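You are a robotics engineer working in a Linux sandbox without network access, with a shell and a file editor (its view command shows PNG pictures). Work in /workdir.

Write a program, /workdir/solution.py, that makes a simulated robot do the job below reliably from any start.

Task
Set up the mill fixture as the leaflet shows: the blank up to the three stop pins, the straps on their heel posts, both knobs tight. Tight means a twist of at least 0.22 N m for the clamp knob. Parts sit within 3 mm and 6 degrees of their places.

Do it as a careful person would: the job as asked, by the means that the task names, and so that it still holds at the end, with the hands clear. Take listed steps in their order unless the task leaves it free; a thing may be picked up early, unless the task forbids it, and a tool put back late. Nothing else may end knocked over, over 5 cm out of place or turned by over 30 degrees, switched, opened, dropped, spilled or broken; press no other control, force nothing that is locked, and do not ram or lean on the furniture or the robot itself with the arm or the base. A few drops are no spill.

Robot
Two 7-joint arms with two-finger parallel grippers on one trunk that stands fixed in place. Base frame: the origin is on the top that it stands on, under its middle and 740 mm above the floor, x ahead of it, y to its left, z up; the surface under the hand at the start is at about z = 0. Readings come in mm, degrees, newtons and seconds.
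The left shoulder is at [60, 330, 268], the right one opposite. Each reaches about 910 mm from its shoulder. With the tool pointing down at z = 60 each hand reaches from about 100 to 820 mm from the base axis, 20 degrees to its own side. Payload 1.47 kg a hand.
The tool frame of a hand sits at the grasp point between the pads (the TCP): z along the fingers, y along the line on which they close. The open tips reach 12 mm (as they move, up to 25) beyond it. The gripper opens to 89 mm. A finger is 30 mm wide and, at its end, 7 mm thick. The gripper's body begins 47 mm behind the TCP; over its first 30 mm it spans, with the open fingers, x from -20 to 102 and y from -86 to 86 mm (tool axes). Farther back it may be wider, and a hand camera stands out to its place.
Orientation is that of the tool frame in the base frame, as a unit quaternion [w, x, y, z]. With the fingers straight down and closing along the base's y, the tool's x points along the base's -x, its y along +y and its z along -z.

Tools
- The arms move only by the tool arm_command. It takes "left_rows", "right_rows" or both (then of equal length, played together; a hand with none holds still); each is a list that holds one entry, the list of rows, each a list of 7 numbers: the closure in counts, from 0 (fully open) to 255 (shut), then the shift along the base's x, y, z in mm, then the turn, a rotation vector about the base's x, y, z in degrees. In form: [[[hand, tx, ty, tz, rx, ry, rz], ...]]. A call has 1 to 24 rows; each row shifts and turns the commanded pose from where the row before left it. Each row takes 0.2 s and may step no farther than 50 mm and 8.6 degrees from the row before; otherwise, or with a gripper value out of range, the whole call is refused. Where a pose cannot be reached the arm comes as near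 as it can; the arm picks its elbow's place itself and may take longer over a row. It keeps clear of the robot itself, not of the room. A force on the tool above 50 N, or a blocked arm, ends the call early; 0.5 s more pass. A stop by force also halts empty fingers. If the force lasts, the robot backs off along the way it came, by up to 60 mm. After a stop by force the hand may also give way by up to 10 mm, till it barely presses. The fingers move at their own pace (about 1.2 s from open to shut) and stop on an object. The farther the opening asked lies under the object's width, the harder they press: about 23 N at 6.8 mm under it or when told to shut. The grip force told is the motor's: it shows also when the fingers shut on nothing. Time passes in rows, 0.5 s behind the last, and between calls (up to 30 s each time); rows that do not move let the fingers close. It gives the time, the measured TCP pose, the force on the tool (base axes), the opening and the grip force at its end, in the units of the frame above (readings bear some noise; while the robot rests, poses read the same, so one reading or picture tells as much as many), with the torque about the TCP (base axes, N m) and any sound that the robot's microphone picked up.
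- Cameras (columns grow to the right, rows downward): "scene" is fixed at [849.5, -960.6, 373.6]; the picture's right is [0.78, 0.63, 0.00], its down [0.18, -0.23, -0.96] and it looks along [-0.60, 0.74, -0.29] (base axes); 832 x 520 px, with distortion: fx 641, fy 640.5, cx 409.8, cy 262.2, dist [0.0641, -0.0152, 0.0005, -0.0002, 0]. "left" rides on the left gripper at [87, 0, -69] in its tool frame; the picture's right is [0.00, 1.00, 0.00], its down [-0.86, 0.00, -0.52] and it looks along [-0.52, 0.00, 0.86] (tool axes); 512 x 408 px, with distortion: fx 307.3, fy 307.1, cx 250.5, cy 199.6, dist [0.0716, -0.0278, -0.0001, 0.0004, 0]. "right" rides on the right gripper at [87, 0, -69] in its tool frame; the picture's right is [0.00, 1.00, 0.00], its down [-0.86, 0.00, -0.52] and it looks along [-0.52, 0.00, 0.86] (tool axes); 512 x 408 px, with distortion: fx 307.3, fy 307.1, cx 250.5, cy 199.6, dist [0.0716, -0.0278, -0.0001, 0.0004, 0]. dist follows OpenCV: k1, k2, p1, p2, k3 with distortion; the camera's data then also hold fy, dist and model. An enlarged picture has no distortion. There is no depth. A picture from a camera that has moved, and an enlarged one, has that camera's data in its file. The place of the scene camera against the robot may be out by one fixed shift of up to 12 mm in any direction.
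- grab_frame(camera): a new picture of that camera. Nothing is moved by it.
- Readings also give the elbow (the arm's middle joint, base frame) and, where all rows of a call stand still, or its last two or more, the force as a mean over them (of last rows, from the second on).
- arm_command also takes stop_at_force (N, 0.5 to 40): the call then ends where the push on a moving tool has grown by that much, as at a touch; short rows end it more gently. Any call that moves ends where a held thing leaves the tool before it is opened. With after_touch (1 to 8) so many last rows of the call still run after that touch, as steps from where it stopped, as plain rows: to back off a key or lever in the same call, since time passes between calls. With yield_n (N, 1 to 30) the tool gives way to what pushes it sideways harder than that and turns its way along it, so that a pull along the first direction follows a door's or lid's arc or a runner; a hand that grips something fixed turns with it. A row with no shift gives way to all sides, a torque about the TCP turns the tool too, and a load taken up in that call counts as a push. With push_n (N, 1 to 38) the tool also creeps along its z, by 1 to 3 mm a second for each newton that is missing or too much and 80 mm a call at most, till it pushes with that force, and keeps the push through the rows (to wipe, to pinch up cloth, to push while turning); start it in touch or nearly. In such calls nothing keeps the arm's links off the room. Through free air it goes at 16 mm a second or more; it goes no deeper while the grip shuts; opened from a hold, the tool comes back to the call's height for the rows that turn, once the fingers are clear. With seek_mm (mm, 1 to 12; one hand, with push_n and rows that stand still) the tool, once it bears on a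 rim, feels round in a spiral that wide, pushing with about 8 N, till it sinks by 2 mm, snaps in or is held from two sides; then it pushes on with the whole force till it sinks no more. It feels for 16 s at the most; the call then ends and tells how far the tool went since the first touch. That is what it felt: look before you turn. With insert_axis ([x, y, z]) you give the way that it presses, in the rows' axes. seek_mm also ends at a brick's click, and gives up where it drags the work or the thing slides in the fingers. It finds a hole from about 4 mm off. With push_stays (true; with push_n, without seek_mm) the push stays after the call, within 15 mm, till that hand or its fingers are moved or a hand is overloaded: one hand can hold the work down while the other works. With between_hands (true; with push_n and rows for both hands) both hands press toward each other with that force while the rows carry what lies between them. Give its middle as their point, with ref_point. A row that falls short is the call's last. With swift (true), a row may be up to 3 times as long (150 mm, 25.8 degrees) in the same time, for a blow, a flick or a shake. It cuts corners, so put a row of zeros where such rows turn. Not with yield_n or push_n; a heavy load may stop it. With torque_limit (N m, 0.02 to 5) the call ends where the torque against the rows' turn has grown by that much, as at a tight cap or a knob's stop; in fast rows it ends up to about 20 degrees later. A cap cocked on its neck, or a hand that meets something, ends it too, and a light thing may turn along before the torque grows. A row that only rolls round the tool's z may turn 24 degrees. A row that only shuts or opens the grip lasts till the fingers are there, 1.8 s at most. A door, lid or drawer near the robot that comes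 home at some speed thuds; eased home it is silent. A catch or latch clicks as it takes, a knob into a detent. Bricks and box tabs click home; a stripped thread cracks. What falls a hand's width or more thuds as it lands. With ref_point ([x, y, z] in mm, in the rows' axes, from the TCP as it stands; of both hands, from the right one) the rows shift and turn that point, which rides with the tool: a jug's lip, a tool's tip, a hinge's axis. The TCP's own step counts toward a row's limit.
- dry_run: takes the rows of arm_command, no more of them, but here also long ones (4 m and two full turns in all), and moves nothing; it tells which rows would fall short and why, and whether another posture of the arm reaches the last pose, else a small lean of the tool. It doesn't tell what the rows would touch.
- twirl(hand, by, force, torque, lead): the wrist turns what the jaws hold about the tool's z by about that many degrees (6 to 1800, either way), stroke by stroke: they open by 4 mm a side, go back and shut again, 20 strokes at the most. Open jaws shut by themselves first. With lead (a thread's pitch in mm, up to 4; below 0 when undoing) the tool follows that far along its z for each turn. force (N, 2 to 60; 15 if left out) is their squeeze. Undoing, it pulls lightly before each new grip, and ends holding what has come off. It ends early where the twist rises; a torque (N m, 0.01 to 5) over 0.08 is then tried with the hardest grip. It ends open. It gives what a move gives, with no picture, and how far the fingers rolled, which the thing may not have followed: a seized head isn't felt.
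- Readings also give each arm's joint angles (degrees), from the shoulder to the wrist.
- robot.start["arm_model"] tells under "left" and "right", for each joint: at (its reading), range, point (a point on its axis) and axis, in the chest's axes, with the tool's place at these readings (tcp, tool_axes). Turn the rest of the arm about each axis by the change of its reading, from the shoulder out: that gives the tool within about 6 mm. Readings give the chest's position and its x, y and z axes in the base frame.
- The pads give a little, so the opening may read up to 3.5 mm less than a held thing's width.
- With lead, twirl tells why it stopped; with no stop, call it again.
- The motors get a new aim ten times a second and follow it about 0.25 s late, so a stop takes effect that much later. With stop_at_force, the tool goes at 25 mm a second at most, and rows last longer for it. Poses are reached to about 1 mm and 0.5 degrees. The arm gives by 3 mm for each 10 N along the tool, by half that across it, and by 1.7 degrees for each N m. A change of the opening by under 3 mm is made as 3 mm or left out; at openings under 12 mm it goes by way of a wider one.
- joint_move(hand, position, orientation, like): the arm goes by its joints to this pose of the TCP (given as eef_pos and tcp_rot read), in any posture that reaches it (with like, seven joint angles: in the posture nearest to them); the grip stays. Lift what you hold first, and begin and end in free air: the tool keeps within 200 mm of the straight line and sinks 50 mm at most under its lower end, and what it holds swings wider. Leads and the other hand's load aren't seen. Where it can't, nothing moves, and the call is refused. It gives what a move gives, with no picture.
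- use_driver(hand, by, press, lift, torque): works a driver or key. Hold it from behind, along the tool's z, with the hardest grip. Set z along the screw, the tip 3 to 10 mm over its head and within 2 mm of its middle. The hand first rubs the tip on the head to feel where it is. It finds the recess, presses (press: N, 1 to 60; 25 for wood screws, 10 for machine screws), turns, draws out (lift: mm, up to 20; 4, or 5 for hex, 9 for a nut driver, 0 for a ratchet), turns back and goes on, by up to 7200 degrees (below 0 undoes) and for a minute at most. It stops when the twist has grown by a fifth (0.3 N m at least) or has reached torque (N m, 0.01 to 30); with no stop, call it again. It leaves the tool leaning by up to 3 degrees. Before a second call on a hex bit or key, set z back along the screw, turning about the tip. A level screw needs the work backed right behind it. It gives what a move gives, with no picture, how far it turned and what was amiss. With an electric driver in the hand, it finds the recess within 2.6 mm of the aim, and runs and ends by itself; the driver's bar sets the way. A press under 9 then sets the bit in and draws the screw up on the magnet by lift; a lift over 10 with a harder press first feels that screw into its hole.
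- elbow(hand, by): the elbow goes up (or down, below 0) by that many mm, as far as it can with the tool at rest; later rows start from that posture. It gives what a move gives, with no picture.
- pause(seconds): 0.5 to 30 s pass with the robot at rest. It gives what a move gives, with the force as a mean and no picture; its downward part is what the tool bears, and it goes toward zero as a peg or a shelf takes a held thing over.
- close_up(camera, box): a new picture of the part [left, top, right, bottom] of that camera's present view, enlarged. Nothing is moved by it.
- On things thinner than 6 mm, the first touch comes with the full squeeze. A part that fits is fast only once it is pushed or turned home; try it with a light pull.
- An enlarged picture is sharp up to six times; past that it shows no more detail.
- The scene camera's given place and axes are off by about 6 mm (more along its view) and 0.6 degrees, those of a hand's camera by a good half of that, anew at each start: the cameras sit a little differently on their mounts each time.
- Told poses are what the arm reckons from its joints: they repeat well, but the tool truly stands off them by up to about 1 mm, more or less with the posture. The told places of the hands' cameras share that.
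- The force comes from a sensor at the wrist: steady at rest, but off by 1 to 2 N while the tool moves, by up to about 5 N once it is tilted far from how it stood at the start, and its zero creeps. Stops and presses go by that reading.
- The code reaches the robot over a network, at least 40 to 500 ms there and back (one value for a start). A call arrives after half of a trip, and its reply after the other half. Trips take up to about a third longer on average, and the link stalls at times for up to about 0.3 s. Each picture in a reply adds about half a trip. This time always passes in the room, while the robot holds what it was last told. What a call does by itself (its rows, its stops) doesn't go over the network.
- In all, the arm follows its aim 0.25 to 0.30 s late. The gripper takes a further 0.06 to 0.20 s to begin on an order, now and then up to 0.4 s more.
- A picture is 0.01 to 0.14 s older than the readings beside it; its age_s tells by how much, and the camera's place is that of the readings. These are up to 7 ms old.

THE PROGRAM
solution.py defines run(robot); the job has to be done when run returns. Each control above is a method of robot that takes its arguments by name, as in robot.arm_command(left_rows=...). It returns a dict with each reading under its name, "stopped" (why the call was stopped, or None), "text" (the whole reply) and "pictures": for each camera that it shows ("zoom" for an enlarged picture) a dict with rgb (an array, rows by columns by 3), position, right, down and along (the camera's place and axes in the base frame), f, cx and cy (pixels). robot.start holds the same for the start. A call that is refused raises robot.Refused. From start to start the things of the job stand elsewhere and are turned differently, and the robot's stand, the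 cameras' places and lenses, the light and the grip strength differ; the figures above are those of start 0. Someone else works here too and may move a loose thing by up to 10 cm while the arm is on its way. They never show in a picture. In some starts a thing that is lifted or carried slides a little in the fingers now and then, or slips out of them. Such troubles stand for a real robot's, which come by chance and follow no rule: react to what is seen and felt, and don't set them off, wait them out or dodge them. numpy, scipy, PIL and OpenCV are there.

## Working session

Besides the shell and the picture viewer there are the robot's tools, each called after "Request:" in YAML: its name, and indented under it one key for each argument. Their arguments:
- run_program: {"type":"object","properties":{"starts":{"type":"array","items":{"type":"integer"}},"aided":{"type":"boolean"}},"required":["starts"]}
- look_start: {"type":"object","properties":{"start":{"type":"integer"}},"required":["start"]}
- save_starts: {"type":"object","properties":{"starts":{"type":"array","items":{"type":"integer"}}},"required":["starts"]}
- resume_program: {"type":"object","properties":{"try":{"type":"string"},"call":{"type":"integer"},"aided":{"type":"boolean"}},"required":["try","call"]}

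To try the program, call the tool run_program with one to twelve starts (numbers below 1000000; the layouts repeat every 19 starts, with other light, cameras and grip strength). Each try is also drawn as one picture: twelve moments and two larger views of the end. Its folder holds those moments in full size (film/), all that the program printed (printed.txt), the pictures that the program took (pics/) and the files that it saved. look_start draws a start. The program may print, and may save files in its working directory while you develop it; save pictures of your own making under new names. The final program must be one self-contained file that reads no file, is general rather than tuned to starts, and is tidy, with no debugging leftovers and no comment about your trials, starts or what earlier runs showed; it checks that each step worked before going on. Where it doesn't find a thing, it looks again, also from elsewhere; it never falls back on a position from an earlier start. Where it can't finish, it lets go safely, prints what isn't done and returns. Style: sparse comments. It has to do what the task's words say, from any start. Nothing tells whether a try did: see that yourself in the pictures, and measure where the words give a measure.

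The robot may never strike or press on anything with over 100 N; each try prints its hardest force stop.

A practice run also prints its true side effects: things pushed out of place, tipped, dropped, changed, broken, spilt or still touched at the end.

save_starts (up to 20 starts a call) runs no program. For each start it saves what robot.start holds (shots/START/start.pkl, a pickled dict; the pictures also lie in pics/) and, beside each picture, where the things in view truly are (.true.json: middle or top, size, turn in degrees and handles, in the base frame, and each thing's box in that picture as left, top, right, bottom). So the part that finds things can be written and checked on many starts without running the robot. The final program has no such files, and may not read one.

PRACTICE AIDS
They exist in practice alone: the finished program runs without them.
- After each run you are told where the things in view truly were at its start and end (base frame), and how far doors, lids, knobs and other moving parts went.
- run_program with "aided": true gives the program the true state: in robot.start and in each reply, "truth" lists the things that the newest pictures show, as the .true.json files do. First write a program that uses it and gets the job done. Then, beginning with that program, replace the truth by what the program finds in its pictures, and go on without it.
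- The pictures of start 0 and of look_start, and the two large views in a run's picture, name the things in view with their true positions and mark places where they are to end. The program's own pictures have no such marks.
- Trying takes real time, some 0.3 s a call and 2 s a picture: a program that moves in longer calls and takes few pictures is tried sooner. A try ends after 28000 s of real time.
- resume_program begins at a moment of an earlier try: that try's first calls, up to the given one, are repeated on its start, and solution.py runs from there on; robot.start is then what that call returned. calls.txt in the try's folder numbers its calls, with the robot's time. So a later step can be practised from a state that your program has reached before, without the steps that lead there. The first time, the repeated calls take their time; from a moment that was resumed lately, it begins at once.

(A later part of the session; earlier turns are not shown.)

```bash
cd /workdir; cat src/30_view.py src/35_finding.py src/40_arm.py
```

```text
# ---------------------------------------------------------------- pictures

FAINT = 0.012


class View:
    """An enlarged picture of a hand camera, with the camera's pose and the fingers that hide part of it."""

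    def __init__(self, picture, lens_error, width):
        self.rgb = np.asarray(picture["rgb"], np.float32)
        self.f, self.centre = picture["f"], np.array([picture["cx"], picture["cy"]])
        self.size = np.array(self.rgb.shape[1::-1])
        self.told = pose(picture["position"], np.array([picture[k] for k in ("right", "down", "along")]).T)
        self.tool = self.told @ inverse(LENS)
        self.fingers = [s.at(self.tool) for s in finger_solids(width)]
        self.T = self.told @ twist(lens_error)
        self.eye = self.T[:3, 3]
        smooth = cv2.GaussianBlur(np.log(self.rgb + 20), (0, 0), 0.9)
        slopes = np.array([cv2.Scharr(smooth, -1, *order, scale=1 / 32) for order in ((1, 0), (0, 1))])
        soft = np.array([cv2.GaussianBlur(slope, (0, 0), 3) for slope in slopes])
        ramp = (slopes * soft).sum((0, 3)) / ((slopes ** 2).sum((0, 3)) + 1e-9)
        self.slopes = slopes * np.clip(2 - 2 * ramp, 0, 1)[..., None]

    def pixels(self, local):
        return self.centre + self.f * local[..., :2] / np.maximum(local[..., 2:], 1.0)

    def project(self, points):
        return self.pixels((np.asarray(points, float) - self.eye) @ self.T[:3, :3])

    def ground(self, pixels, z):
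        """Where the pixels' rays meet the level z."""
        rays = np.c_[(np.reshape(pixels, (-1, 2)) - self.centre) / self.f, np.ones(np.size(pixels) // 2)]
        rays = rays @ self.T[:3, :3].T
        return self.eye + rays * (z - self.eye[2]) / np.minimum(rays[:, 2:], -1e-3)

    def holds(self, pixels, border=2):
        return ((pixels > border) & (pixels < self.size - 1 - border)).all(-1)

    def scale(self, point):
        """Pixels per mm at a point."""
        return self.f / max(np.dot(point - self.eye, self.T[:3, 2]), 1.0)

    def lines(self, blur):
        """Direction (as a doubled angle) and sureness of the sharp edges, spread over about that many pixels."""
        across, down = self.slopes
        field = np.dstack([(across ** 2 - down ** 2).mean(2), 2 * (across * down).mean(2)])
        field /= (across ** 2 + down ** 2).mean(2)[..., None] + FAINT ** 2
        return (cv2.GaussianBlur(field, (0, 0), blur) - cv2.GaussianBlur(field, (0, 0), 2 * blur + 4)) * np.hypot(1.3, 0.6 * blur)

    def crossings(self, pixels, normals, reach):
        """Offset and sureness of the edges met within reach along each normal."""
        offsets = np.arange(-reach - 1, reach + 1.1, 0.75)
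        across, down = (sample(slope, pixels[:, None] + offsets[:, None] * normals[:, None]) for slope in self.slopes)
        rise = norm(across * normals[:, :1, None] + down * normals[:, 1:, None]) / np.sqrt(3)
        steep = (across ** 2 + down ** 2).mean(2)
        before, here, after = rise[:, :-2], rise[:, 1:-1], rise[:, 2:]
        peak = (here > before) & (here >= after)
        shift = peak * 0.375 * (after - before) / np.maximum(2 * here - before - after, 1e-9)
        return offsets[1:-1] + shift, peak * (here ** 2 / (steep[:, 1:-1] + FAINT ** 2)) ** 2


def sample(image, pixels):
    """The image's values at pixel places of any shape."""
    places = np.asarray(pixels, np.float32).reshape(-1, 2)
    rows = len(places) // 1024 + 1
    values = cv2.remap(image, np.resize(places, (rows, 1024, 2)), None, cv2.INTER_LINEAR)
    return values.reshape(-1, *image.shape[2:])[:len(places)].reshape(*np.shape(pixels)[:-1], *image.shape[2:])


def match(view, shape, poses, shifts, blur, screens=(), count=90):
    """Tries each pose with each shift; gives score and pose of the likely ones, the best first."""
    field = view.lines(max(blur * view.scale(poses[0][:3, 3]), 0.6)).astype(np.float32)
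    moves = (shifts @ view.T[:3, :3]).astype(np.float32)
    found = []
    for T in poses:
        points, normals = shape.edges(T, view, count, screens)
        if len(points) > count / 4:
            local = apply(inverse(view.T) @ T, points).astype(np.float32) + moves[:, None]
            doubled = np.c_[normals[:, 0] ** 2 - normals[:, 1] ** 2, 2 * normals.prod(1)]
            scores = sample(field, view.pixels(local)).reshape(len(moves), -1) @ doubled.ravel()
            for _ in range(3):
                best = shifts[scores.argmax()]
                found.append((scores.max() / np.sqrt(count * len(points)), pose(best) @ T))
                scores[norm(shifts - best) < 3 * blur] = 0
    return sorted(found, key=lambda entry: -entry[0])


def align(views, shape, place, freedom, reach, screens=(), count=200):
    """Fits the numbers x, each about as free as told, so that place(x, view) lies on the edges in the views.

    Gives x and the share of the shape's edges that were found."""
    freedom = np.array(freedom, float)
    x = np.zeros(len(freedom))
    for spread in (reach, reach / 3, 0):
        rows = []
        for view in views:
            T = place(x, view)
            points, normals = shape.edges(T, view, count, screens)
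            pixels = view.project(apply(T, points))
            moved = [view.project(apply(place(x + step, view), points)) - pixels for step in np.diag(freedom / 100)]
            wide = max(spread * view.scale(apply(T, shape.middle)), 1.6)
            rows.append((100 * np.einsum("kni,ni->nk", moved, normals), *view.crossings(pixels, normals, 2 * wide), wide))
        if sum(len(row[0]) for row in rows) < count / 6:
            return x, 0.0
        step = np.zeros(len(x))
        for narrow in np.geomspace(1, 0.4, 8):
            A, b = np.eye(len(x)), -x / np.maximum(freedom, 1e-9)
            for slope, offsets, sure, wide in rows:
                weights = sure * np.exp(-0.5 * ((offsets - (slope @ step)[:, None]) / (wide * narrow)) ** 2)
                weights /= (weights.sum(1, keepdims=True) + 0.15) * (wide * narrow) ** 2
                A += slope.T @ (slope * weights.sum(1, keepdims=True))
                b += slope.T @ (weights * offsets).sum(1)
            step = np.linalg.solve(A, b)
        x += step * freedom
    hits = [(sure * np.exp(-0.5 * ((offsets - (slope @ step)[:, None]) / 1.3) ** 4)).max(1)
            for slope, offsets, sure, _ in rows]
    return x, np.concatenate(hits).mean()


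def settle(views, shape, T, freedom=(5, 5, 0, 0, 0, 5), reach=2.0, screens=(), axes=np.eye(3)):
    """The pose near T that fits the views, free to shift along and turn about the axes, and how well it fits."""
    pivot = pose(apply(T, shape.middle), axes)
    rest = inverse(pivot) @ T
    x, quality = align(views, shape, lambda x, view: pivot @ twist(x) @ rest, freedom, reach, screens)
    return pivot @ twist(x) @ rest, quality


def locate(view, shape, poses, shifts, freedom, screens=(), axes=np.eye(3)):
    """The best fit among the poses and shifts in a close view, and its quality."""
    fits = [settle([view], shape, T, freedom, 1.2, screens, axes) for _, T in match(view, shape, poses, shifts, 0.5, screens)[:6]]
    return max(fits, key=lambda fit: fit[1], default=(poses[0], 0.0))


def find_plate(view):
    """The plate's pose from a wide picture, or None."""
    cells = lattice(np.arange(-100, 900, 8), np.arange(-700, 700, 8), [DECK]).reshape(125, 175, 3)
    pixels = view.project(cells)
    seen = view.holds(pixels) & ~hidden(view.fingers, cells, view.eye, 4)
    light = sample(view.rgb.max(2), pixels)
    dark = ndimage.uniform_filter((seen & (light < 0.55 * np.median(light[seen]))).astype(float), 13)
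    for _ in range(4):
        at = cells[np.unravel_index(dark.argmax(), dark.shape)]
        dark[norm(cells - at) < 130] = 0
        found = match(view, PLATE, [flat(*at[:2], yaw) for yaw in range(0, 360, 4)], disc(80, 4), 2.5, count=120)
        if found and found[0][0] > 0.45:
            T, quality = settle([view], PLATE, found[0][1], (5, 5, 3, 0.3, 0.3, 5), 4)
            if quality > 0.7:
                return flat(*T[:2, 3], heading(T))
    return None


def find_leaflet(view, plate):
    """The pose of the leaflet's lower edge, behind the plate, or None."""
    poses = [plate @ flat(0, 180, yaw) @ LEAN for yaw in range(-24, 25, 2)]
    found = match(view, SHEET, poses, disc(230, 5), 4, count=120)
    if found and found[0][0] > 0.3:
        T, quality = settle([view], SHEET, found[0][1], (10, 10, 3, 0.3, 0.3, 2), 8)
        if quality > 0.8:
            T = T @ inverse(LEAN)
            return flat(*T[:2, 3], heading(T))
    return None


def freedom(kind, T):
    """How a part that rests at T may be out: along the top, and in yaw unless that makes no difference."""
    return 3, 3, 0, 0, 0, 0 if len(kind.turns) > 12 and upright(T) else 4


def chroma(rgb):
    red, green, blue = np.moveaxis(np.log(rgb + 4), -1, 0)
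    return np.stack([blue - red, 2 * green - red - blue], -1)


def likeness(tints, tint):
    """About 1 where the colours stand off the wood's as that tint does, and 0 for wood and other colours."""
    along, aside = tints @ tint / np.dot(tint, tint), tints @ (tint[1], -tint[0]) / np.dot(tint, tint)
    return np.clip(np.minimum(along, np.maximum(2.8 - along, 0)) - np.maximum(np.abs(aside) - 0.25, 0), 0, 1)


def tints(view, known, plate):
    """The colours of every second pixel against the wood's, nil for known things and the plate; and the wood's own."""
    ground = view.ground(lattice(*[np.arange(0, side, 2) for side in view.size[::-1]])[:, ::-1], 0)
    rgb = cv2.GaussianBlur(view.rgb, (0, 0), 1.2)[::2, ::2]
    mask = (hidden(known, ground, view.eye, 3) | hidden(view.fingers, ground, view.eye, 1.5)).reshape(rgb.shape[:2])
    steel = plate.hides(ground, view.eye, 3).reshape(mask.shape)
    bare = rgb[~(mask | steel)] if not (mask | steel).all() else rgb.reshape(-1, 3)
    wood = np.median(chroma(bare), 0)
    mask |= steel & (rgb.max(2) < 0.45 * np.median(bare.max(1)))
    return (chroma(rgb) - wood) * ~mask[..., None], wood


def spots(view, kind, colours):
    """The points at which patches of a kind's colour and size lie, the plainest first."""
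    alike = likeness(colours, kind.tint)
    size = kind.spot * view.f / view.eye[2] / 2
    patch = ndimage.gaussian_filter(alike, size) - ndimage.gaussian_filter(alike, 3 * size)
    peaks = np.argwhere((patch == ndimage.maximum_filter(patch, int(4 * size) + 1)) & (patch > 0.12))
    return list(view.ground(2.0 * peaks[np.argsort(-patch[tuple(peaks.T)]), ::-1], kind.shape.middle[2]))


def coloured(view, kind, T, wood):
    """Whether a fair share of the part at T has its kind's colour."""
    inside = kind.shape.middle + np.multiply.outer((0.5, 0.8), kind.shape.points[::7] - kind.shape.middle)
    pixels = view.project(apply(T, inside.reshape(-1, 3)))
    colours = chroma(sample(cv2.GaussianBlur(view.rgb, (0, 0), 2.5), pixels)) - wood
    return np.percentile(likeness(colours, kind.tint) * view.holds(pixels), 88) > 0.45


# ---------------------------------------------------------------- moving and looking

CLUTTER = 80.0
HOVER = CLUTTER + 24
PARK = np.array([0.0, -50, 0, 132, 0, 98, 0])


class Arm:
    """One arm with its gripper and camera. Poses are those that its camera reckons with."""

    def __init__(self, robot, side):
        self.robot, self.side = robot, side
        self.chain = Chain(robot.start["arm_model"][side], np.array(robot.start["chest position"], float))
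        self.lens_error = np.zeros(6)
        self.offset = np.zeros(3)
        self.wood = np.zeros(2)
        self.opening, self.way = OPEN, Z
        self.read(robot.start)
        self.aim = self.told

    def read(self, reply):
        self.reply = reply
        value = {key[len(self.side) + 1:]: v for key, v in reply.items() if key.startswith(self.side + "_")}
        self.told = pose(value["eef_pos"], Rotation.from_quat(np.roll(value["tcp_rot"], -1)).as_matrix())
        self.joints = np.array(value["joint angles"], float)
        self.width = value["gripper_width"]
        self.force = np.array(value.get("mean force", value["wrist_force"]), float)
        self.moment = np.array(value["moment"], float)

    @property
    def tool(self):
        return pose(self.offset) @ self.told

    @property
    def solids(self):
        return self.chain.column + self.chain.solids(self.joints, self.width)

    def effort(self, q):
        return np.abs(q - self.joints) @ SWEEP

    def rest(self, seconds=0.5):
        self.read(self.robot.pause(seconds=seconds))

    def travel(self, goal, solids, load=(), tries=3):
        """Goes by the joints round the solids; tells whether it got there."""
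        if np.abs(goal - self.joints).max() < 1:
            return True
        path = self.chain.route(self.joints, goal, np.vstack([hand_bulk(self.width), *load]), solids)
        if path is None:
            return False
        self.way = Z
        steps = [q for start, end in zip([self.joints] + path, path)
                 for q in np.linspace(start, end, int(np.abs(end - start)[:6].max() // 50) + 2)[1:]]
        for q in steps[:-1]:
            if not self.swing(q):
                return False
            if np.abs(q - self.joints).max() > 20:
                return tries > 1 and self.travel(goal, solids, load, tries - 1)
        return self.swing(goal)

    def swing(self, q, splits=2):
        """One move by the joints; where that is refused, it goes by halves, and at last straight."""
        T = self.chain.forward(q)[0][0]
        try:
            self.read(self.robot.joint_move(
                hand=self.side, position=T[:3, 3].tolist(), like=q.tolist(),
                orientation=np.roll(Rotation.from_matrix(T[:3, :3]).as_quat(), 1).tolist()))
        except self.robot.Refused:
            if splits:
                return self.swing((self.joints + q) / 2, splits - 1) and self.swing(q, splits - 1)
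            return self.can_move(T) and self.move(T)
        self.aim = self.told if self.reply["stopped"] else T
        return not self.reply["stopped"]

    def rows(self, goal, step=40.0, still=0):
        shift = goal[:3, 3] - self.offset - self.aim[:3, 3]
        swing = rotvec(goal[:3, :3] @ self.aim[:3, :3].T)
        count = int(max(np.ceil(norm(shift) / step), np.ceil(norm(swing) / 8.4), 1))
        closure = float(np.clip((OPEN - self.opening) / 0.3495, 0, 255))
        return [[closure, *(shift / count).tolist(), *(swing / count).tolist()]] * count + [[closure] + [0.0] * 6] * still

    def can_move(self, goal):
        reply = self.robot.dry_run(**{self.side + "_rows": [self.rows(goal)[:24]]})
        return "fall short" not in reply["text"]

    def move(self, goal, step=40.0, still=0, **options):
        """Goes straight to the goal; tells whether nothing stopped it."""
        rows = self.rows(goal, step, still)
        self.aim = pose(-self.offset) @ goal
        for k in range(0, len(rows), 24):
            self.read(self.robot.arm_command(**{self.side + "_rows": [rows[k:k + 24]]}, **options))
            if self.reply["stopped"] or "out of reach" in self.reply["text"]:
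                self.aim = self.told
                return False
        return True

    def shift(self, vector, **options):
        return self.move(pose(self.offset + vector) @ self.aim, **options)

    def withdraw(self, load_bottom=HOVER):
        """Lifts the hand back the way it came down, or else outwards, clear of all that may lie on the bench."""
        level = self.tool[2, 3] + HOVER - min(hand_bottom(self.tool, self.width), load_bottom)
        outwards = [(self.tool[:3, 3] - origin) * (1, 1, 0) for origin in (self.chain.shoulder, 0)]
        for way in [self.way] + [Z + 0.7 * line / norm(line) for line in outwards]:
            if level - self.tool[2, 3] < 10 or self.shift((level - self.tool[2, 3]) * way, step=20):
                return
            if "out of reach" not in self.reply["text"]:
                return

    def roll(self, degrees, centre, rise=0.0):
        """Turns the tool about the plumb line through a point, clockwise from above."""
        pieces = int(abs(degrees) // (168 if norm(centre[:2] - self.tool[:2, 3]) < 1 else 42)) + 1
        step = pose(centre + rise / pieces * Z) @ spin(Z, -degrees / pieces) @ pose(-centre)
        return all(self.move(step @ pose(self.offset) @ self.aim) for _ in range(pieces))

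    def twirl(self, degrees, lead, torque):
        """Tells whether the twist rose to that torque."""
        self.read(self.robot.twirl(hand=self.side, by=degrees, lead=lead, torque=torque))
        self.aim, self.opening = self.told, self.width
        return "rose to the torque" in (self.reply["stopped"] or "")

    def hone(self, goal):
        """Goes straight to the goal and takes out what the motors leave over."""
        if not self.move(goal, still=2):
            return False
        for _ in range(3):
            miss, swing = goal[:3, 3] - self.tool[:3, 3], goal[:3, :3] @ self.told[:3, :3].T
            if norm(miss) > 0.2 or norm(rotvec(swing)) > 0.3:
                self.move(pose(self.aim[:3, 3] + self.offset + miss, swing @ self.aim[:3, :3]), still=2)
        return norm(goal[:3, 3] - self.tool[:3, 3]) < 1.5

    def grip(self, opening):
        self.opening = float(np.clip(opening, 0, OPEN))
        self.shift(np.zeros(3))

    def look(self, points=None, box=(0, 0, 512, 408)):
        """An enlarged picture of the points, or of a box of the camera's view."""
        if points is not None:
            local = apply(inverse(self.tool @ LENS @ twist(self.lens_error)), points)
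            ray = local[:, :2] / np.maximum(local[:, 2:], 20)
            pixels = 307.2 * ray * (1 + 0.06 * np.minimum(norm(ray, keepdims=True), 1) ** 2) + (250.5, 199.6)
            half = np.array([256, 204]) * np.clip((np.ptp(pixels, axis=0) / (512, 408)).max(), 1 / 6, 1)
            middle = np.clip((pixels.min(0) + pixels.max(0)) / 2, half, (512, 408) - half)
            box = np.r_[middle - half, middle + half]
        reply = self.robot.close_up(camera=self.side, box=[int(round(edge)) for edge in box])
        view = View(reply["pictures"]["zoom"], self.lens_error, self.width)
        self.offset = view.tool[:3, 3] - self.told[:3, 3]
        return view
```

```bash
cd /workdir; cat src/50_bench.py src/60_planning.py
```

```text
# ---------------------------------------------------------------- the bench

BENCH = block(-750, 750, -420, 450, -50, 100)


class Bench:
    """What is known of the bench, and the ways to learn more."""

    def __init__(self, robot):
        self.arms = [Arm(robot, side) for side in ("left", "right")]
        self.plate = self.leaflet = self.last_seen = None
        self.parts, self.unknown, self.tried = [], [], []
        self.surveys = 0

    def other(self, arm):
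        return self.arms[arm is self.arms[0]]

    def furniture(self):
        """What stands fast, and the bounds round the plate that the arms keep within."""
        if self.leaflet is None:
            return TRUNK + [block(250, 2000, -2000, 2000, 0, 290)]
        back = max(440, apply(inverse(self.plate) @ self.leaflet, 195 * Y)[1])
        bounds = [block(-2000, 2000, back, 2000, 0, 2000), block(-2000, 2000, back - 260, 2000, 715, 2000),
                  block(-2000, -1020, -2000, 2000, 0, 2000), block(1020, 2000, -2000, 2000, 0, 2000)]
        return (TRUNK + SHEET.at(self.leaflet @ LEAN) + [EASEL.at(self.leaflet)]
                + [solid.at(self.plate) for solid in bounds] + PLATE.at(self.plate))

    def things(self, but=None):
        return [solid for part in self.parts if part is not but for solid in part.solids]

    def fixed(self, arm):
        return self.furniture() + self.other(arm).chain.column

    def lookouts(self, arm, goals, across=85):
        """The goals that the arm takes its camera to with ease: their indices and its postures."""
        index, q = arm.chain.postures(np.asarray(goals))
        if not len(q):
            return index, q
        easy = arm.chain.crowding(q, hand_bulk(OPEN), self.fixed(arm) + [TABLE]) < -8
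        easy &= (-120 < q[:, 0]) & (q[:, 0] < across) & (np.abs(q[:, 4]) < 80)
        return index[easy], q[easy]

    def clutter(self):
        return self.furniture() + [TABLE.at(pose(CLUTTER * Z))]

    def make_way(self, arm, stops):
        """Folds the arm away from the postures that the other one is to stop at, and from its way there."""
        other, balls = self.other(arm), hand_bulk(OPEN)
        way = np.vstack([stops, *np.linspace([other.joints, *stops[:-1]], stops, 6)[1:-1]])

        def room(q):
            gaps = other.chain.gaps(way, balls, arm.chain.solids(q))[:, :-1].min(1)
            return 3 * min(gaps[0], 50) + 2 * min(gaps[:len(stops)].min(), 100) + min(gaps.min(), 100)

        now = room(arm.joints)
        if now < 450:
            parks = np.array([(swing, fold, 0, elbow, 0, 180 - fold - elbow, 0) for swing in range(-150, 61, 30)
                              for fold, elbow in ((-50, 132), (-30, 148), (12, 78))], float)
            parks = parks[arm.chain.crowding(parks, balls, self.clutter()[len(TRUNK):]) < 0]
            gains = np.array([room(q) - arm.effort(q) / 3 - now for q in parks])
            for k in np.argsort(-gains)[:6]:
                if gains[k] < 0 or arm.travel(parks[k], self.clutter() + other.solids):
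                    break

    def travel(self, arm, goal, load=(), later=()):
        """Takes the arm to a posture, over all that may lie on the bench and round the other arm."""
        other = self.other(arm)
        for each in self.arms:
            each.withdraw()
        width = arm.width
        self.make_way(other, [goal, *later])
        if arm.travel(goal, self.clutter() + other.solids, load):
            return True
        if abs(arm.width - width) > 4 or not arm.travel(PARK, self.clutter() + other.solids, load):
            return False
        self.make_way(other, [goal, *later])
        return arm.travel(goal, self.clutter() + other.solids, load)

    def approach(self, arm, stance, load=(), later=()):
        self.tried.append((arm, stance.tool))
        arrived = self.travel(arm, stance.posture, load, later)
        if arrived:
            arm.way = stance.way
        return arrived

    def watch(self, arm, posture):
        """Takes the camera to a lookout, with the fingers out of its way."""
        if arm.opening < 60:
            arm.withdraw()
            arm.grip(OPEN)
        arrived = self.travel(arm, posture)
        arm.rest()
        return arrived

    def circle(self, arm, point, count):
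        """Takes the camera to lookouts on several sides of a point, and yields at each."""
        tilts, yaws = lattice((0, 28), range(0, 360, 20)).T
        index, q = self.lookouts(arm, [pose(point - frame @ apply(LENS, 290 * Z), frame)
                                       for frame in map(tool_frame, yaws, tilts)])
        tilts, yaws = tilts[index], yaws[index]
        spread = 1e3 - np.array([arm.effort(goal) for goal in q]) - 5 * tilts
        while count and spread.max(initial=0) > 0:
            k = spread.argmax()
            spread = np.minimum(spread, np.hypot((yaws - yaws[k] + 180) % 360 - 180, 4 * (tilts - tilts[k])) - 25)
            if self.watch(arm, q[k]):
                count -= 1
                yield

    def get_bearings(self):
        for arm in self.arms:
            arm.shift(max(420 - arm.tool[2, 3], 0) * Z)
        for arm in self.arms + self.arms[:1]:
            arm.travel(PARK, self.furniture() + [TABLE] + self.other(arm).solids)
        views = []
        for x, y in ((290, 60), (290, -60), (340, 230), (340, -230), (440, 60), (150, 170), (150, -170)):
            arm = self.arms[y < 0]
            _, postures = self.lookouts(arm, [pose((x, y, 450), tool_frame(180, 31))])
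            if any(self.watch(arm, posture) for posture in postures):
                views.append(arm.look())
                self.plate = find_plate(views[-1]) if self.plate is None else self.plate
            for view in views[::-1] if self.plate is not None else ():
                self.leaflet = find_leaflet(view, self.plate)
                if self.leaflet is not None:
                    return
        raise Trouble("the fixture plate and its leaflet were not found")

    def calibrate(self, arm):
        """Finds how the camera sits on the hand, from pictures of the plate from several sides."""
        views = [arm.look(apply(self.plate, lattice((0, u), (-62, 62), [DECK])))
                 for _ in self.circle(arm, apply(self.plate, DECK * Z), 5) for u in (-122, 122)]

        def place(x, view):
            return view.T @ inverse(view.told @ twist(x[:6])) @ self.plate @ twist(x[6:])

        x, quality = align(views, PLATE, place, (4, 4, 4, 0.5, 0.5, 0.5, 5, 5, 0.1, 0, 0, 1), 6, self.things())
        if len(views) < 6 or quality < 0.6:
            raise Trouble(f"the {arm.side} camera could not be set by the plate")
        arm.lens_error, self.plate = x[:6], self.plate @ twist(x[6:])

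    def screens(self, view, point, radius, but=None):
        """The solids that may hide something near the point."""
        sight = np.linspace(point, view.eye, 25)
        return [solid for solid in self.things(but) + self.furniture() if solid.distance(sight).min() < radius + 10]

    def tops(self, kind):
        """What a part may lie on: the solid, its level, and the places of the holes that it may stand in."""
        bodies = [(PLATE.solids[0].at(self.plate), PIN_HOLES + POST_HOLES)]
        bodies += [(part.solids[0], RACK_HOLES * (part.kind.shape is RACK)) for part in self.parts
                   if part.kind.shape in (RACK, BLANK, STRAP) and upright(part.T)]
        return [(top, top.T[2, 3] + top.half[2], apply(top.T, np.insert(np.reshape(holes, (-1, 2)), 2, top.half[2], 1)))
                for top, holes in bodies if kind.shape is not RACK]

    def credit(self, view, kind, T, quality, but=None):
        """A fit's quality, less where little of the part shows, and nil where no part can rest so."""
        shape, tops = kind.shape, self.tops(kind)
        middle, points = apply(T, shape.middle), apply(T, shape.points)
        under = max([level for top, level, _ in tops if top.distance((*middle[:2], level - 1)) < 0 < middle[2] - level + 12], default=0)
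        sunk = kind.shank * any(norm(hole[:2] - middle[:2]) < 4 for *_, holes in tops for hole in holes)
        depth = under - points[:, 2].min()
        solids = self.things(but) + self.fixed(self.arms[0]) + self.arms[0].chain.column
        if min(abs(depth), abs(depth - sunk)) > 4 or nearest(solids, middle) < 1:
            return 0.0
        shown = len(shape.edges(T, view, 100, self.screens(view, middle, shape.radius, but))[0]) / 100
        return quality * min(1, shown * view.holds(view.project(points)).mean() / 0.7)

    def identify(self, view, kind, point, reach, but=None):
        """The pose of a part of that kind that the view shows within reach of the point, and how well it fits."""
        pixel, shape = view.project(point), kind.shape
        screens = self.screens(view, point, reach + shape.radius, but)
        levels = [(0.0, kind.rests)]
        for top, level, holes in self.tops(kind):
            if top.distance(view.ground(pixel, level + 10)[0] - 10 * Z) < reach:
                levels += [(level, kind.rests)] + [(level - kind.shank, kind.rests[:1])] * bool(kind.shank and len(holes))
        poses = [pose((*view.ground(pixel, level + apply(rest, shape.middle)[2])[0, :2], level)) @ rest
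                 for level, ways in levels for rest in ways]
        step = max(reach / 12, 1.0)
        fits = [settle([view], shape, T, freedom(kind, T), 1.5 * step, screens)
                for score, T in match(view, shape, poses, disc(reach, step), 0.6 * step, screens)[:8] if score > 0.1]
        return max([(T, self.credit(view, kind, T, quality, but)) for T, quality in fits],
                   key=lambda fit: fit[1], default=(None, 0.0))

    def refit(self, view, part, reach=9):
        """Takes a part's pose from a close view; tells whether it still lies within reach of where it was."""
        kind, free = part.kind, freedom(part.kind, part.T)
        screens = self.screens(view, part.middle, reach + kind.shape.radius, part)
        poses = [pose(part.middle) @ spin(Z, yaw) @ pose(-part.middle) @ part.T for yaw in range(-2 * free[5], 2 * free[5] + 1, 2)]
        T, quality = locate(view, kind.shape, poses, disc(reach, 0.75), free, screens)
        log('   locate', quality)
        if quality > 0.45:
            part.T = T
        return quality > 0.45

    def refit_plate(self, arm, point, half):
        """Takes the plate's pose anew, where enough of it shows round the point or else farther out; gives the close view."""
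        close = arm.look(around(point, half))
        for wide in (False, True):
            T, quality = settle([arm.look() if wide else close], PLATE, self.plate, (2, 2, 0.7, 0, 0, 0.7), 3, self.things())
            log('   plate', wide, fmt(inverse(self.plate) @ T), quality)
            if quality > 0.5:
                for part in self.parts:
                    if part.seat:
                        part.T = T @ inverse(self.plate) @ part.T
                self.plate = T
                break
        return close

    def forget(self, part):
        """Forgets a part, and the loose ones round it, which it may have knocked."""
        self.parts = [other for other in self.parts
                      if other is not part and (other.seat or not other.kind.pinches or apart(other.T, part.T) > 110)]
        self.last_seen = part.middle

    def missing(self, kind):
        return kind.count - sum(part.kind is kind for part in self.parts)

    def inspect(self, arm, kind, point, reach):
        """Looks closely at a place for a part of that kind, and notes it if it is there."""
        view = arm.look(around(point, kind.shape.radius + reach))
        T, quality = self.identify(view, kind, point, reach)
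        if quality > (0.47 if kind.shape is KNOB else 0.6) and coloured(view, kind, T, arm.wood):
            self.parts.append(Part(kind, T))

    def scan(self, arm, kinds, thorough):
        """Looks for the missing parts in all that the camera now sees; thoroughly, also on top of other things."""
        view = arm.look()
        T, quality = settle([view], SHEET, self.leaflet @ LEAN, (4, 4, 0, 0, 0, 1), 6)
        if quality > 0.85 and view.holds(view.project(apply(self.leaflet, lattice((-210, 210), [0], [0])))).all():
            self.leaflet = T @ inverse(LEAN)
        masked = [solid for each in self.arms for solid in each.solids[:-3]] + self.furniture()[:-len(PLATE.solids)]
        for kind in filter(self.missing, kinds):
            alike = [solid for part in self.parts for solid in part.solids
                     if not thorough or likeness(np.array(part.kind.tint), kind.tint) > 0.5]
            colours, arm.wood = tints(view, masked + alike + PLATE.at(self.plate)[thorough:], PLATE.solids[0].at(self.plate))
            points = spots(view, kind, colours)
            for *_, holes in self.tops(kind)[1:] if kind.shank else ():
                light = sample(view.rgb.max(2), view.project(holes))
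                points[1:1] = list(holes[light > 1.5 * light.min(initial=255)] + 5 * Z)
            points = [point for point in points if norm(point - view.eye) < 1.45 * view.eye[2]
                      and view.holds(view.project(point), 8) and nearest(alike, point) > 1
                      and BENCH.at(self.plate).distance(point) < 0]
            for point in points[:kind.count + 3 + 3 * thorough]:
                if self.missing(kind) and nearest([s for p in self.parts if p.kind is kind for s in p.solids], point) > 1:
                    self.inspect(arm, kind, point, 8 + 0.6 * kind.shape.radius)

    def survey(self, kinds, cells, height, thorough):
        """Looks over the cells, from as many places as it takes to find the parts."""
        corners = cells[:, None] + np.array([(20, 20, 0), (-20, -20, 0), (20, -20, 30), (-20, 20, 30)])
        screens = self.furniture() + [solid for arm in self.arms for solid in arm.chain.column]
        eyes = np.unique((cells[:, :2] / 130).round(), axis=0) * 130
        frames = [tool_frame(yaw, 28) for yaw in range(0, 360, 90)]
        goals = np.array([pose(np.r_[eye, height] - frame @ LENS[:3, 3], frame) for eye in eyes for frame in frames])
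        fingers = finger_solids(OPEN)
        lookouts = []
        for arm in self.arms:
            for k, q in zip(*self.lookouts(arm, goals, 60)):
                eye = apply(goals[k], LENS[:3, 3])
                local = apply(inverse(goals[k] @ LENS), corners)
                seen = (np.abs(local[..., :2]) < local[..., 2:] * (0.72, 0.57)).all((1, 2))
                seen &= norm(cells - eye) < 1.3 * height
                seen[seen] = ~(hidden(screens, corners[seen], eye).any(1) | hidden(
                    fingers, apply(inverse(goals[k]), corners[seen]), LENS[:3, 3], 2).any(1))
                lookouts.append((arm, q, seen))
        worth = np.exp(-norm(cells - np.median(cells, 0)) / 300)
        while lookouts and any(self.missing(kind) for kind in kinds):
            gains = [worth[seen].sum() / (1 + arm.effort(q) / 400) for arm, q, seen in lookouts]
            arm, q, seen = lookouts.pop(np.argmax(gains))
            if max(gains) < 0.05:
                break
            if self.watch(arm, q):
                self.scan(arm, kinds, thorough)
                worth[seen] *= 0.002

    def search(self, kinds):
        """Finds missing parts: any near where one was lost, then those kinds all over the bench, at last from lower down."""
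        cells = apply(self.plate, lattice(np.arange(-700, 701, 40), np.arange(-420, 301, 40), [0]))
        cells = cells[np.min([norm(cells - arm.chain.shoulder) for arm in self.arms], 0) < 900]
        rounds = [(kinds, cells, 430, False), (kinds, cells, 330, True)]
        if self.last_seen is not None:
            rounds.insert(0, (KINDS, cells[norm(cells[:, :2] - self.last_seen[:2]) < 220], 330, True))
        self.last_seen = None
        for sought, where, height, thorough in rounds:
            if len(where) and any(self.missing(kind) for kind in sought):
                self.survey(sought, where, height, thorough)

    def take_stock(self):
        """Finds all the loose things anew."""
        self.parts = [part for part in self.parts if part.seat]
        self.surveys += 1
        self.search(KINDS)


# ---------------------------------------------------------------- planning a transfer

GAP, TIGHT_GAP = 9.0, 3.5

# hold: the part's pose in the tool's frame; width, span: the opening on the part, and on the way to it
Grasp = namedtuple("Grasp", "cost hold width span")
# way: the line that the hand comes down along, per mm of height; posture: the arm's at its upper end
Stance = namedtuple("Stance", "cost index tool way posture")
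Plan = namedtuple("Plan", "cost arm part grasp pick place goals floor")


def lowest(kind, T):
    return apply(T, kind.shape.points)[:, 2].min()


def alike(kind, T):
    """The poses in which a part stands just as at T."""
    return np.array([T @ spin(Z, yaw) for yaw in (kind.turns if upright(T) else [0])])


def grasps(kind, T, goal, floor):
    """Ways to take a part at T such that it can be set down as the goal stands, the fingertips above the floor."""
    shift = goal @ inverse(T)
    drops = (0, 13) if kind.shape in (STRAP, BLANK) and shift[2, 2] < 0.9 else (0,)
    aside, bite = lattice(np.arange(-13, 14), np.arange(0.5, 10.1, 0.5)).T
    sides = (0,) if upright(T) and upright(goal) and 180 in kind.turns else (0, 180)
    found = []
    for (axis, width, along, up, awkward), side, tilt, early in product(
            kind.pinches, sides, (0, 15, -15, 30, -30, 45, -45, 60), drops):
        across, waist = T[:3, :3] @ axis, apply(T, (along, 0, up))
        frame = tool_frame(np.degrees(np.arctan2(-across[0], across[1])) + side, tilt)
        lean = np.degrees(np.arccos(np.clip(-shift[2, :3] @ frame[:, 2], -1, 1)))
        if abs(across[2]) > 0.2 or abs(goal[2, :3] @ axis) > 0.1 or lean > 62:
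            continue
        tips = waist + np.add.outer((-15, 15), aside)[..., None] * frame[:, 0] + bite[:, None] * frame[:, 2]
        fits = (tips[..., 2] > lowest(kind, T) + 1.5) & (apply(shift, tips)[..., 2] > floor + 2.4 - early)
        depth = fits.all(0) * (np.minimum(bite, 15 - np.abs(aside)) - 0.02 * np.abs(aside))
        for k in {(depth * where).argmax() for where in (1, aside > 11, aside < -11)}:
            if depth[k] > 2:
                tool = pose(waist + frame @ (aside[k], 0, bite[k] - fingertip(width)), frame)
                cost = (0.5 * abs(tilt) - 0.1 * tilt + 0.5 * lean + 8 * max(7 - depth[k], 0) + early + awkward
                        + 25 * (depth[k] < depth.max()))
                found += [Grasp(cost + extra, inverse(tool) @ T, width, min(width + gap, OPEN))
                          for gap, extra in ((GAP, 0), (TIGHT_GAP, 45))]
    return sorted(found, key=lambda grasp: grasp.cost)


def releases(goals, grasp, floor):
    """The tool poses that set a part down at the goals, a little short where the fingertips need it."""
    tools = goals @ inverse(grasp.hold)
    tips = apply(tools[0], lattice((-15, 15), [0], [fingertip(grasp.width)]))
    return raised(tools, max(floor + 2 - tips[:, 2].min(), 0))


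def stances(bench, arm, tools, grasp, part, T, slants=(0,)):
    """The ways to bring the hand down to one of the tool poses, at the part's pose T; the best first."""
    fixed = bench.fixed(arm) + [TABLE]
    solids = [solid for solid in fixed + bench.things(part) if solid.distance(tools[0, :3, 3]) < 300]
    balls = np.vstack([hand_balls(grasp.width), hand_balls(grasp.span)])
    hands = np.einsum("nij,kj->nki", tools[:, :3, :3], balls[:, :3]) + tools[:, None, :3, 3]
    index = np.flatnonzero((nearest(solids, hands) - balls[:, 3]).min(1) > 0.6)
    index, slant = np.repeat(index, len(slants)), np.tile(slants, len(index))
    ways = Z + np.tan(np.radians(slant))[:, None] * np.cross(tools[index, :3, 1], Z)
    outline = apply(T, part.kind.shape.points[::11])
    hurdles = [solid for solid in solids if solid not in fixed or len(slants) > 1 and solid is not TABLE]
    play, gap = min(nearest(hurdles, outline).min() - 0.5, 2), np.full(len(index), 1e3)
    for rise in (6, 14, 24, 36, 50, 65, 85):
        gap = np.minimum(gap, (nearest(solids, hands[index] + rise * ways[:, None]) - balls[:, 3]).min(1))
        free = (gap > 1.5) & (nearest(hurdles, outline + rise * ways[:, None]).min(1) > play)
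        index, slant, ways, gap = index[free], slant[free], ways[free], gap[free]
    overs = tools[index]
    overs[:, :3, 3] += max(HOVER - min(lowest(part.kind, T), hand_bottom(tools[0], grasp.width)), 50) * ways
    k, high = arm.chain.postures(overs)
    if not len(k):
        return []
    index, slant, ways, gap = index[k], slant[k], ways[k], gap[k]
    low, reached = arm.chain.solve(tools[index], high)
    balls = hand_balls(grasp.span)
    room = np.minimum(arm.chain.gaps(high, balls, fixed), arm.chain.gaps(low, balls[balls[:, 3] > 20], fixed))
    eyes = tools[index] @ LENS[:, 3]
    unseen = np.array([hidden(solids, outline + 4 * Z, eye[:3] + 12 * way).mean() for eye, way in zip(eyes, ways)])
    again = sum(15 + 45 * np.exp(-(norm(rotvec(tools[index, :3, :3] @ tool[:3, :3].T)) / 40) ** 2)
                for used, tool in bench.tried if used is arm and apart(tool, tools[0]) < 40)
    cost = (4 * np.maximum(7 - gap, 0) + 0.8 * np.maximum(berths(fixed) + 12 - room, 0).max(1) + 0.5 * np.abs(slant)
            + 40 * unseen + again + 0.4 * np.maximum(62 - high[:, 3], 0) + 2 * np.maximum(high[:, 3] - 150, 0)
            + 0.15 * np.maximum(np.abs(high[:, 4]) - 50, 0) + 0.02 * np.abs(high[:, 6]))
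    return [Stance(cost[k], index[k], tools[index[k]], ways[k], high[k])
            for k in np.argsort(cost) if reached[k] and room[k].min() > 2]


def reaches(arm, T):
    return norm(T[:2, 3] - arm.chain.shoulder[:2]) < 920


class Reach:
    """The ways for the hands to a part at a pose, each worked out only once."""

    def __init__(self, bench, part, T):
        self.bench, self.part, self.T, self.known = bench, part, T, {}

    def pick(self, arm, grasp):
        key = arm, grasp.span, tuple(grasp.hold.round(2).ravel() + 0.0)
            kind = self.part.kind
            slants = (0, 30, -30, 55, -55) if lowest(kind, self.T) < 3 else (0,)
            tools = alike(kind, self.T) @ inverse(grasp.hold)
            self.known[key] = stances(self.bench, arm, tools, grasp, self.part, self.T, slants)[:1]

    def exists(self):
        return any(self.pick(arm, grasp) for grasp in grasps(self.part.kind, self.T, self.T, lowest(self.part.kind, self.T) - 1)
                   for arm in self.bench.arms if reaches(arm, self.T))

    def plan(self, goals, floor, limit=np.inf):
        """The best way for one arm to take the part to one of the goals, at less than that cost; or None."""
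        part, best = self.part, None
        for grasp, arm in product(grasps(part.kind, self.T, goals[0], floor), self.bench.arms):
            if grasp.cost >= limit or not (reaches(arm, self.T) and reaches(arm, goals[0])):
                continue
            tools = releases(goals, grasp, floor)
            if part.kind.shape is KNOB and floor and tools[0, 2, 2] > -0.999:
                continue
            for pick in self.pick(arm, grasp):
                if grasp.cost + pick.cost < limit:
                    for place in stances(self.bench, arm, tools, grasp, part, goals[0])[:1]:
                        if grasp.cost + pick.cost + place.cost < limit:
                            limit = grasp.cost + pick.cost + place.cost
                            best = Plan(limit, arm, part, grasp, pick, place, goals, floor)
        return best


def free_spots(bench, part):
    """Places on the bench with room for a part and the fingers, those handy for both arms first."""
    spots = apply(bench.plate, lattice(np.arange(-350, 351, 25), np.arange(-200, 151, 25), [10]))
    room = nearest(bench.fixed(bench.arms[0]) + bench.arms[0].chain.column + bench.things(part) + bench.unknown, spots)
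    stretch = np.max([np.abs(norm(spots - arm.chain.shoulder * (1, 1, 0)) - 420) for arm in bench.arms], 0)
    worth = np.where(room > part.kind.shape.radius + 25, np.minimum(room, 110) * 3 - stretch, -np.inf)
    while worth.max() > -np.inf:
        spot = spots[worth.argmax()]
        worth[norm(spots - spot) < 80] = -np.inf
        yield spot[:2]


def staged(kind, frame, spot):
    """The poses in which a part, resting that way, may be left on a spot."""
    yaws = [0] if upright(frame) and len(kind.turns) > 4 else range(0, 360, 45)
    return [pose((*spot, 0)) @ rest for rest in rests(kind.shape, (frame, yaws))]


def plan_detour(reach, goals=None):
    """A transfer to a free spot, in a pose from which the part can go on to the goals or be stood up; or None."""
    bench, part, kind, now = reach.bench, reach.part, reach.part.kind, reach.T[:3, :3]
    frames = [LYING] if overturned(now) else [now] if upright(now) else [UP, now]

    def onward(stage, spot):
        ahead = Reach(bench, part, stage)
        if upright(stage):
            plan = ahead.plan(goals, DECK, 150)
            return plan and plan.cost
        plan = ahead.plan(alike(kind, staged(kind, UP, spot)[0]), 0, 150)
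        return plan and plan.cost + 100

    def options(spot):
        for stage in chain(*(staged(kind, frame, spot) for frame in frames)):
            if apart(stage, part.T) > 20 or norm(rotvec(stage[:3, :3] @ now.T)) > 20:
                plan = reach.plan(alike(kind, stage), 0)
                more = plan and (0 if goals is None else onward(stage, spot))
                if more is not None:
                    yield plan._replace(cost=plan.cost + more)

    if not reach.exists():
        return None
    plans = (plan for spot in islice(free_spots(bench, part), 8) for plan in islice(options(spot), 1))
    return min(islice(plans, 3), key=lambda plan: plan.cost, default=None)


def plan_clearing(bench, part):
    """A transfer that takes away a loose neighbour which keeps the fingers from the part; or None."""
    near = sorted((other for other in bench.parts if other.kind.pinches and not other.seat
                   and 0 < norm(other.middle - part.middle) < 130), key=lambda other: norm(other.middle - part.middle))
    emptier = copy(bench)
    for count in range(1, len(near) + 1):
        emptier.parts = [other for other in bench.parts if other not in near[:count]]
        if Reach(emptier, part, part.T).exists():
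            return next(filter(None, (plan_detour(Reach(bench, other, other.T)) for other in near[:count][::-1])), None)
    return None
```

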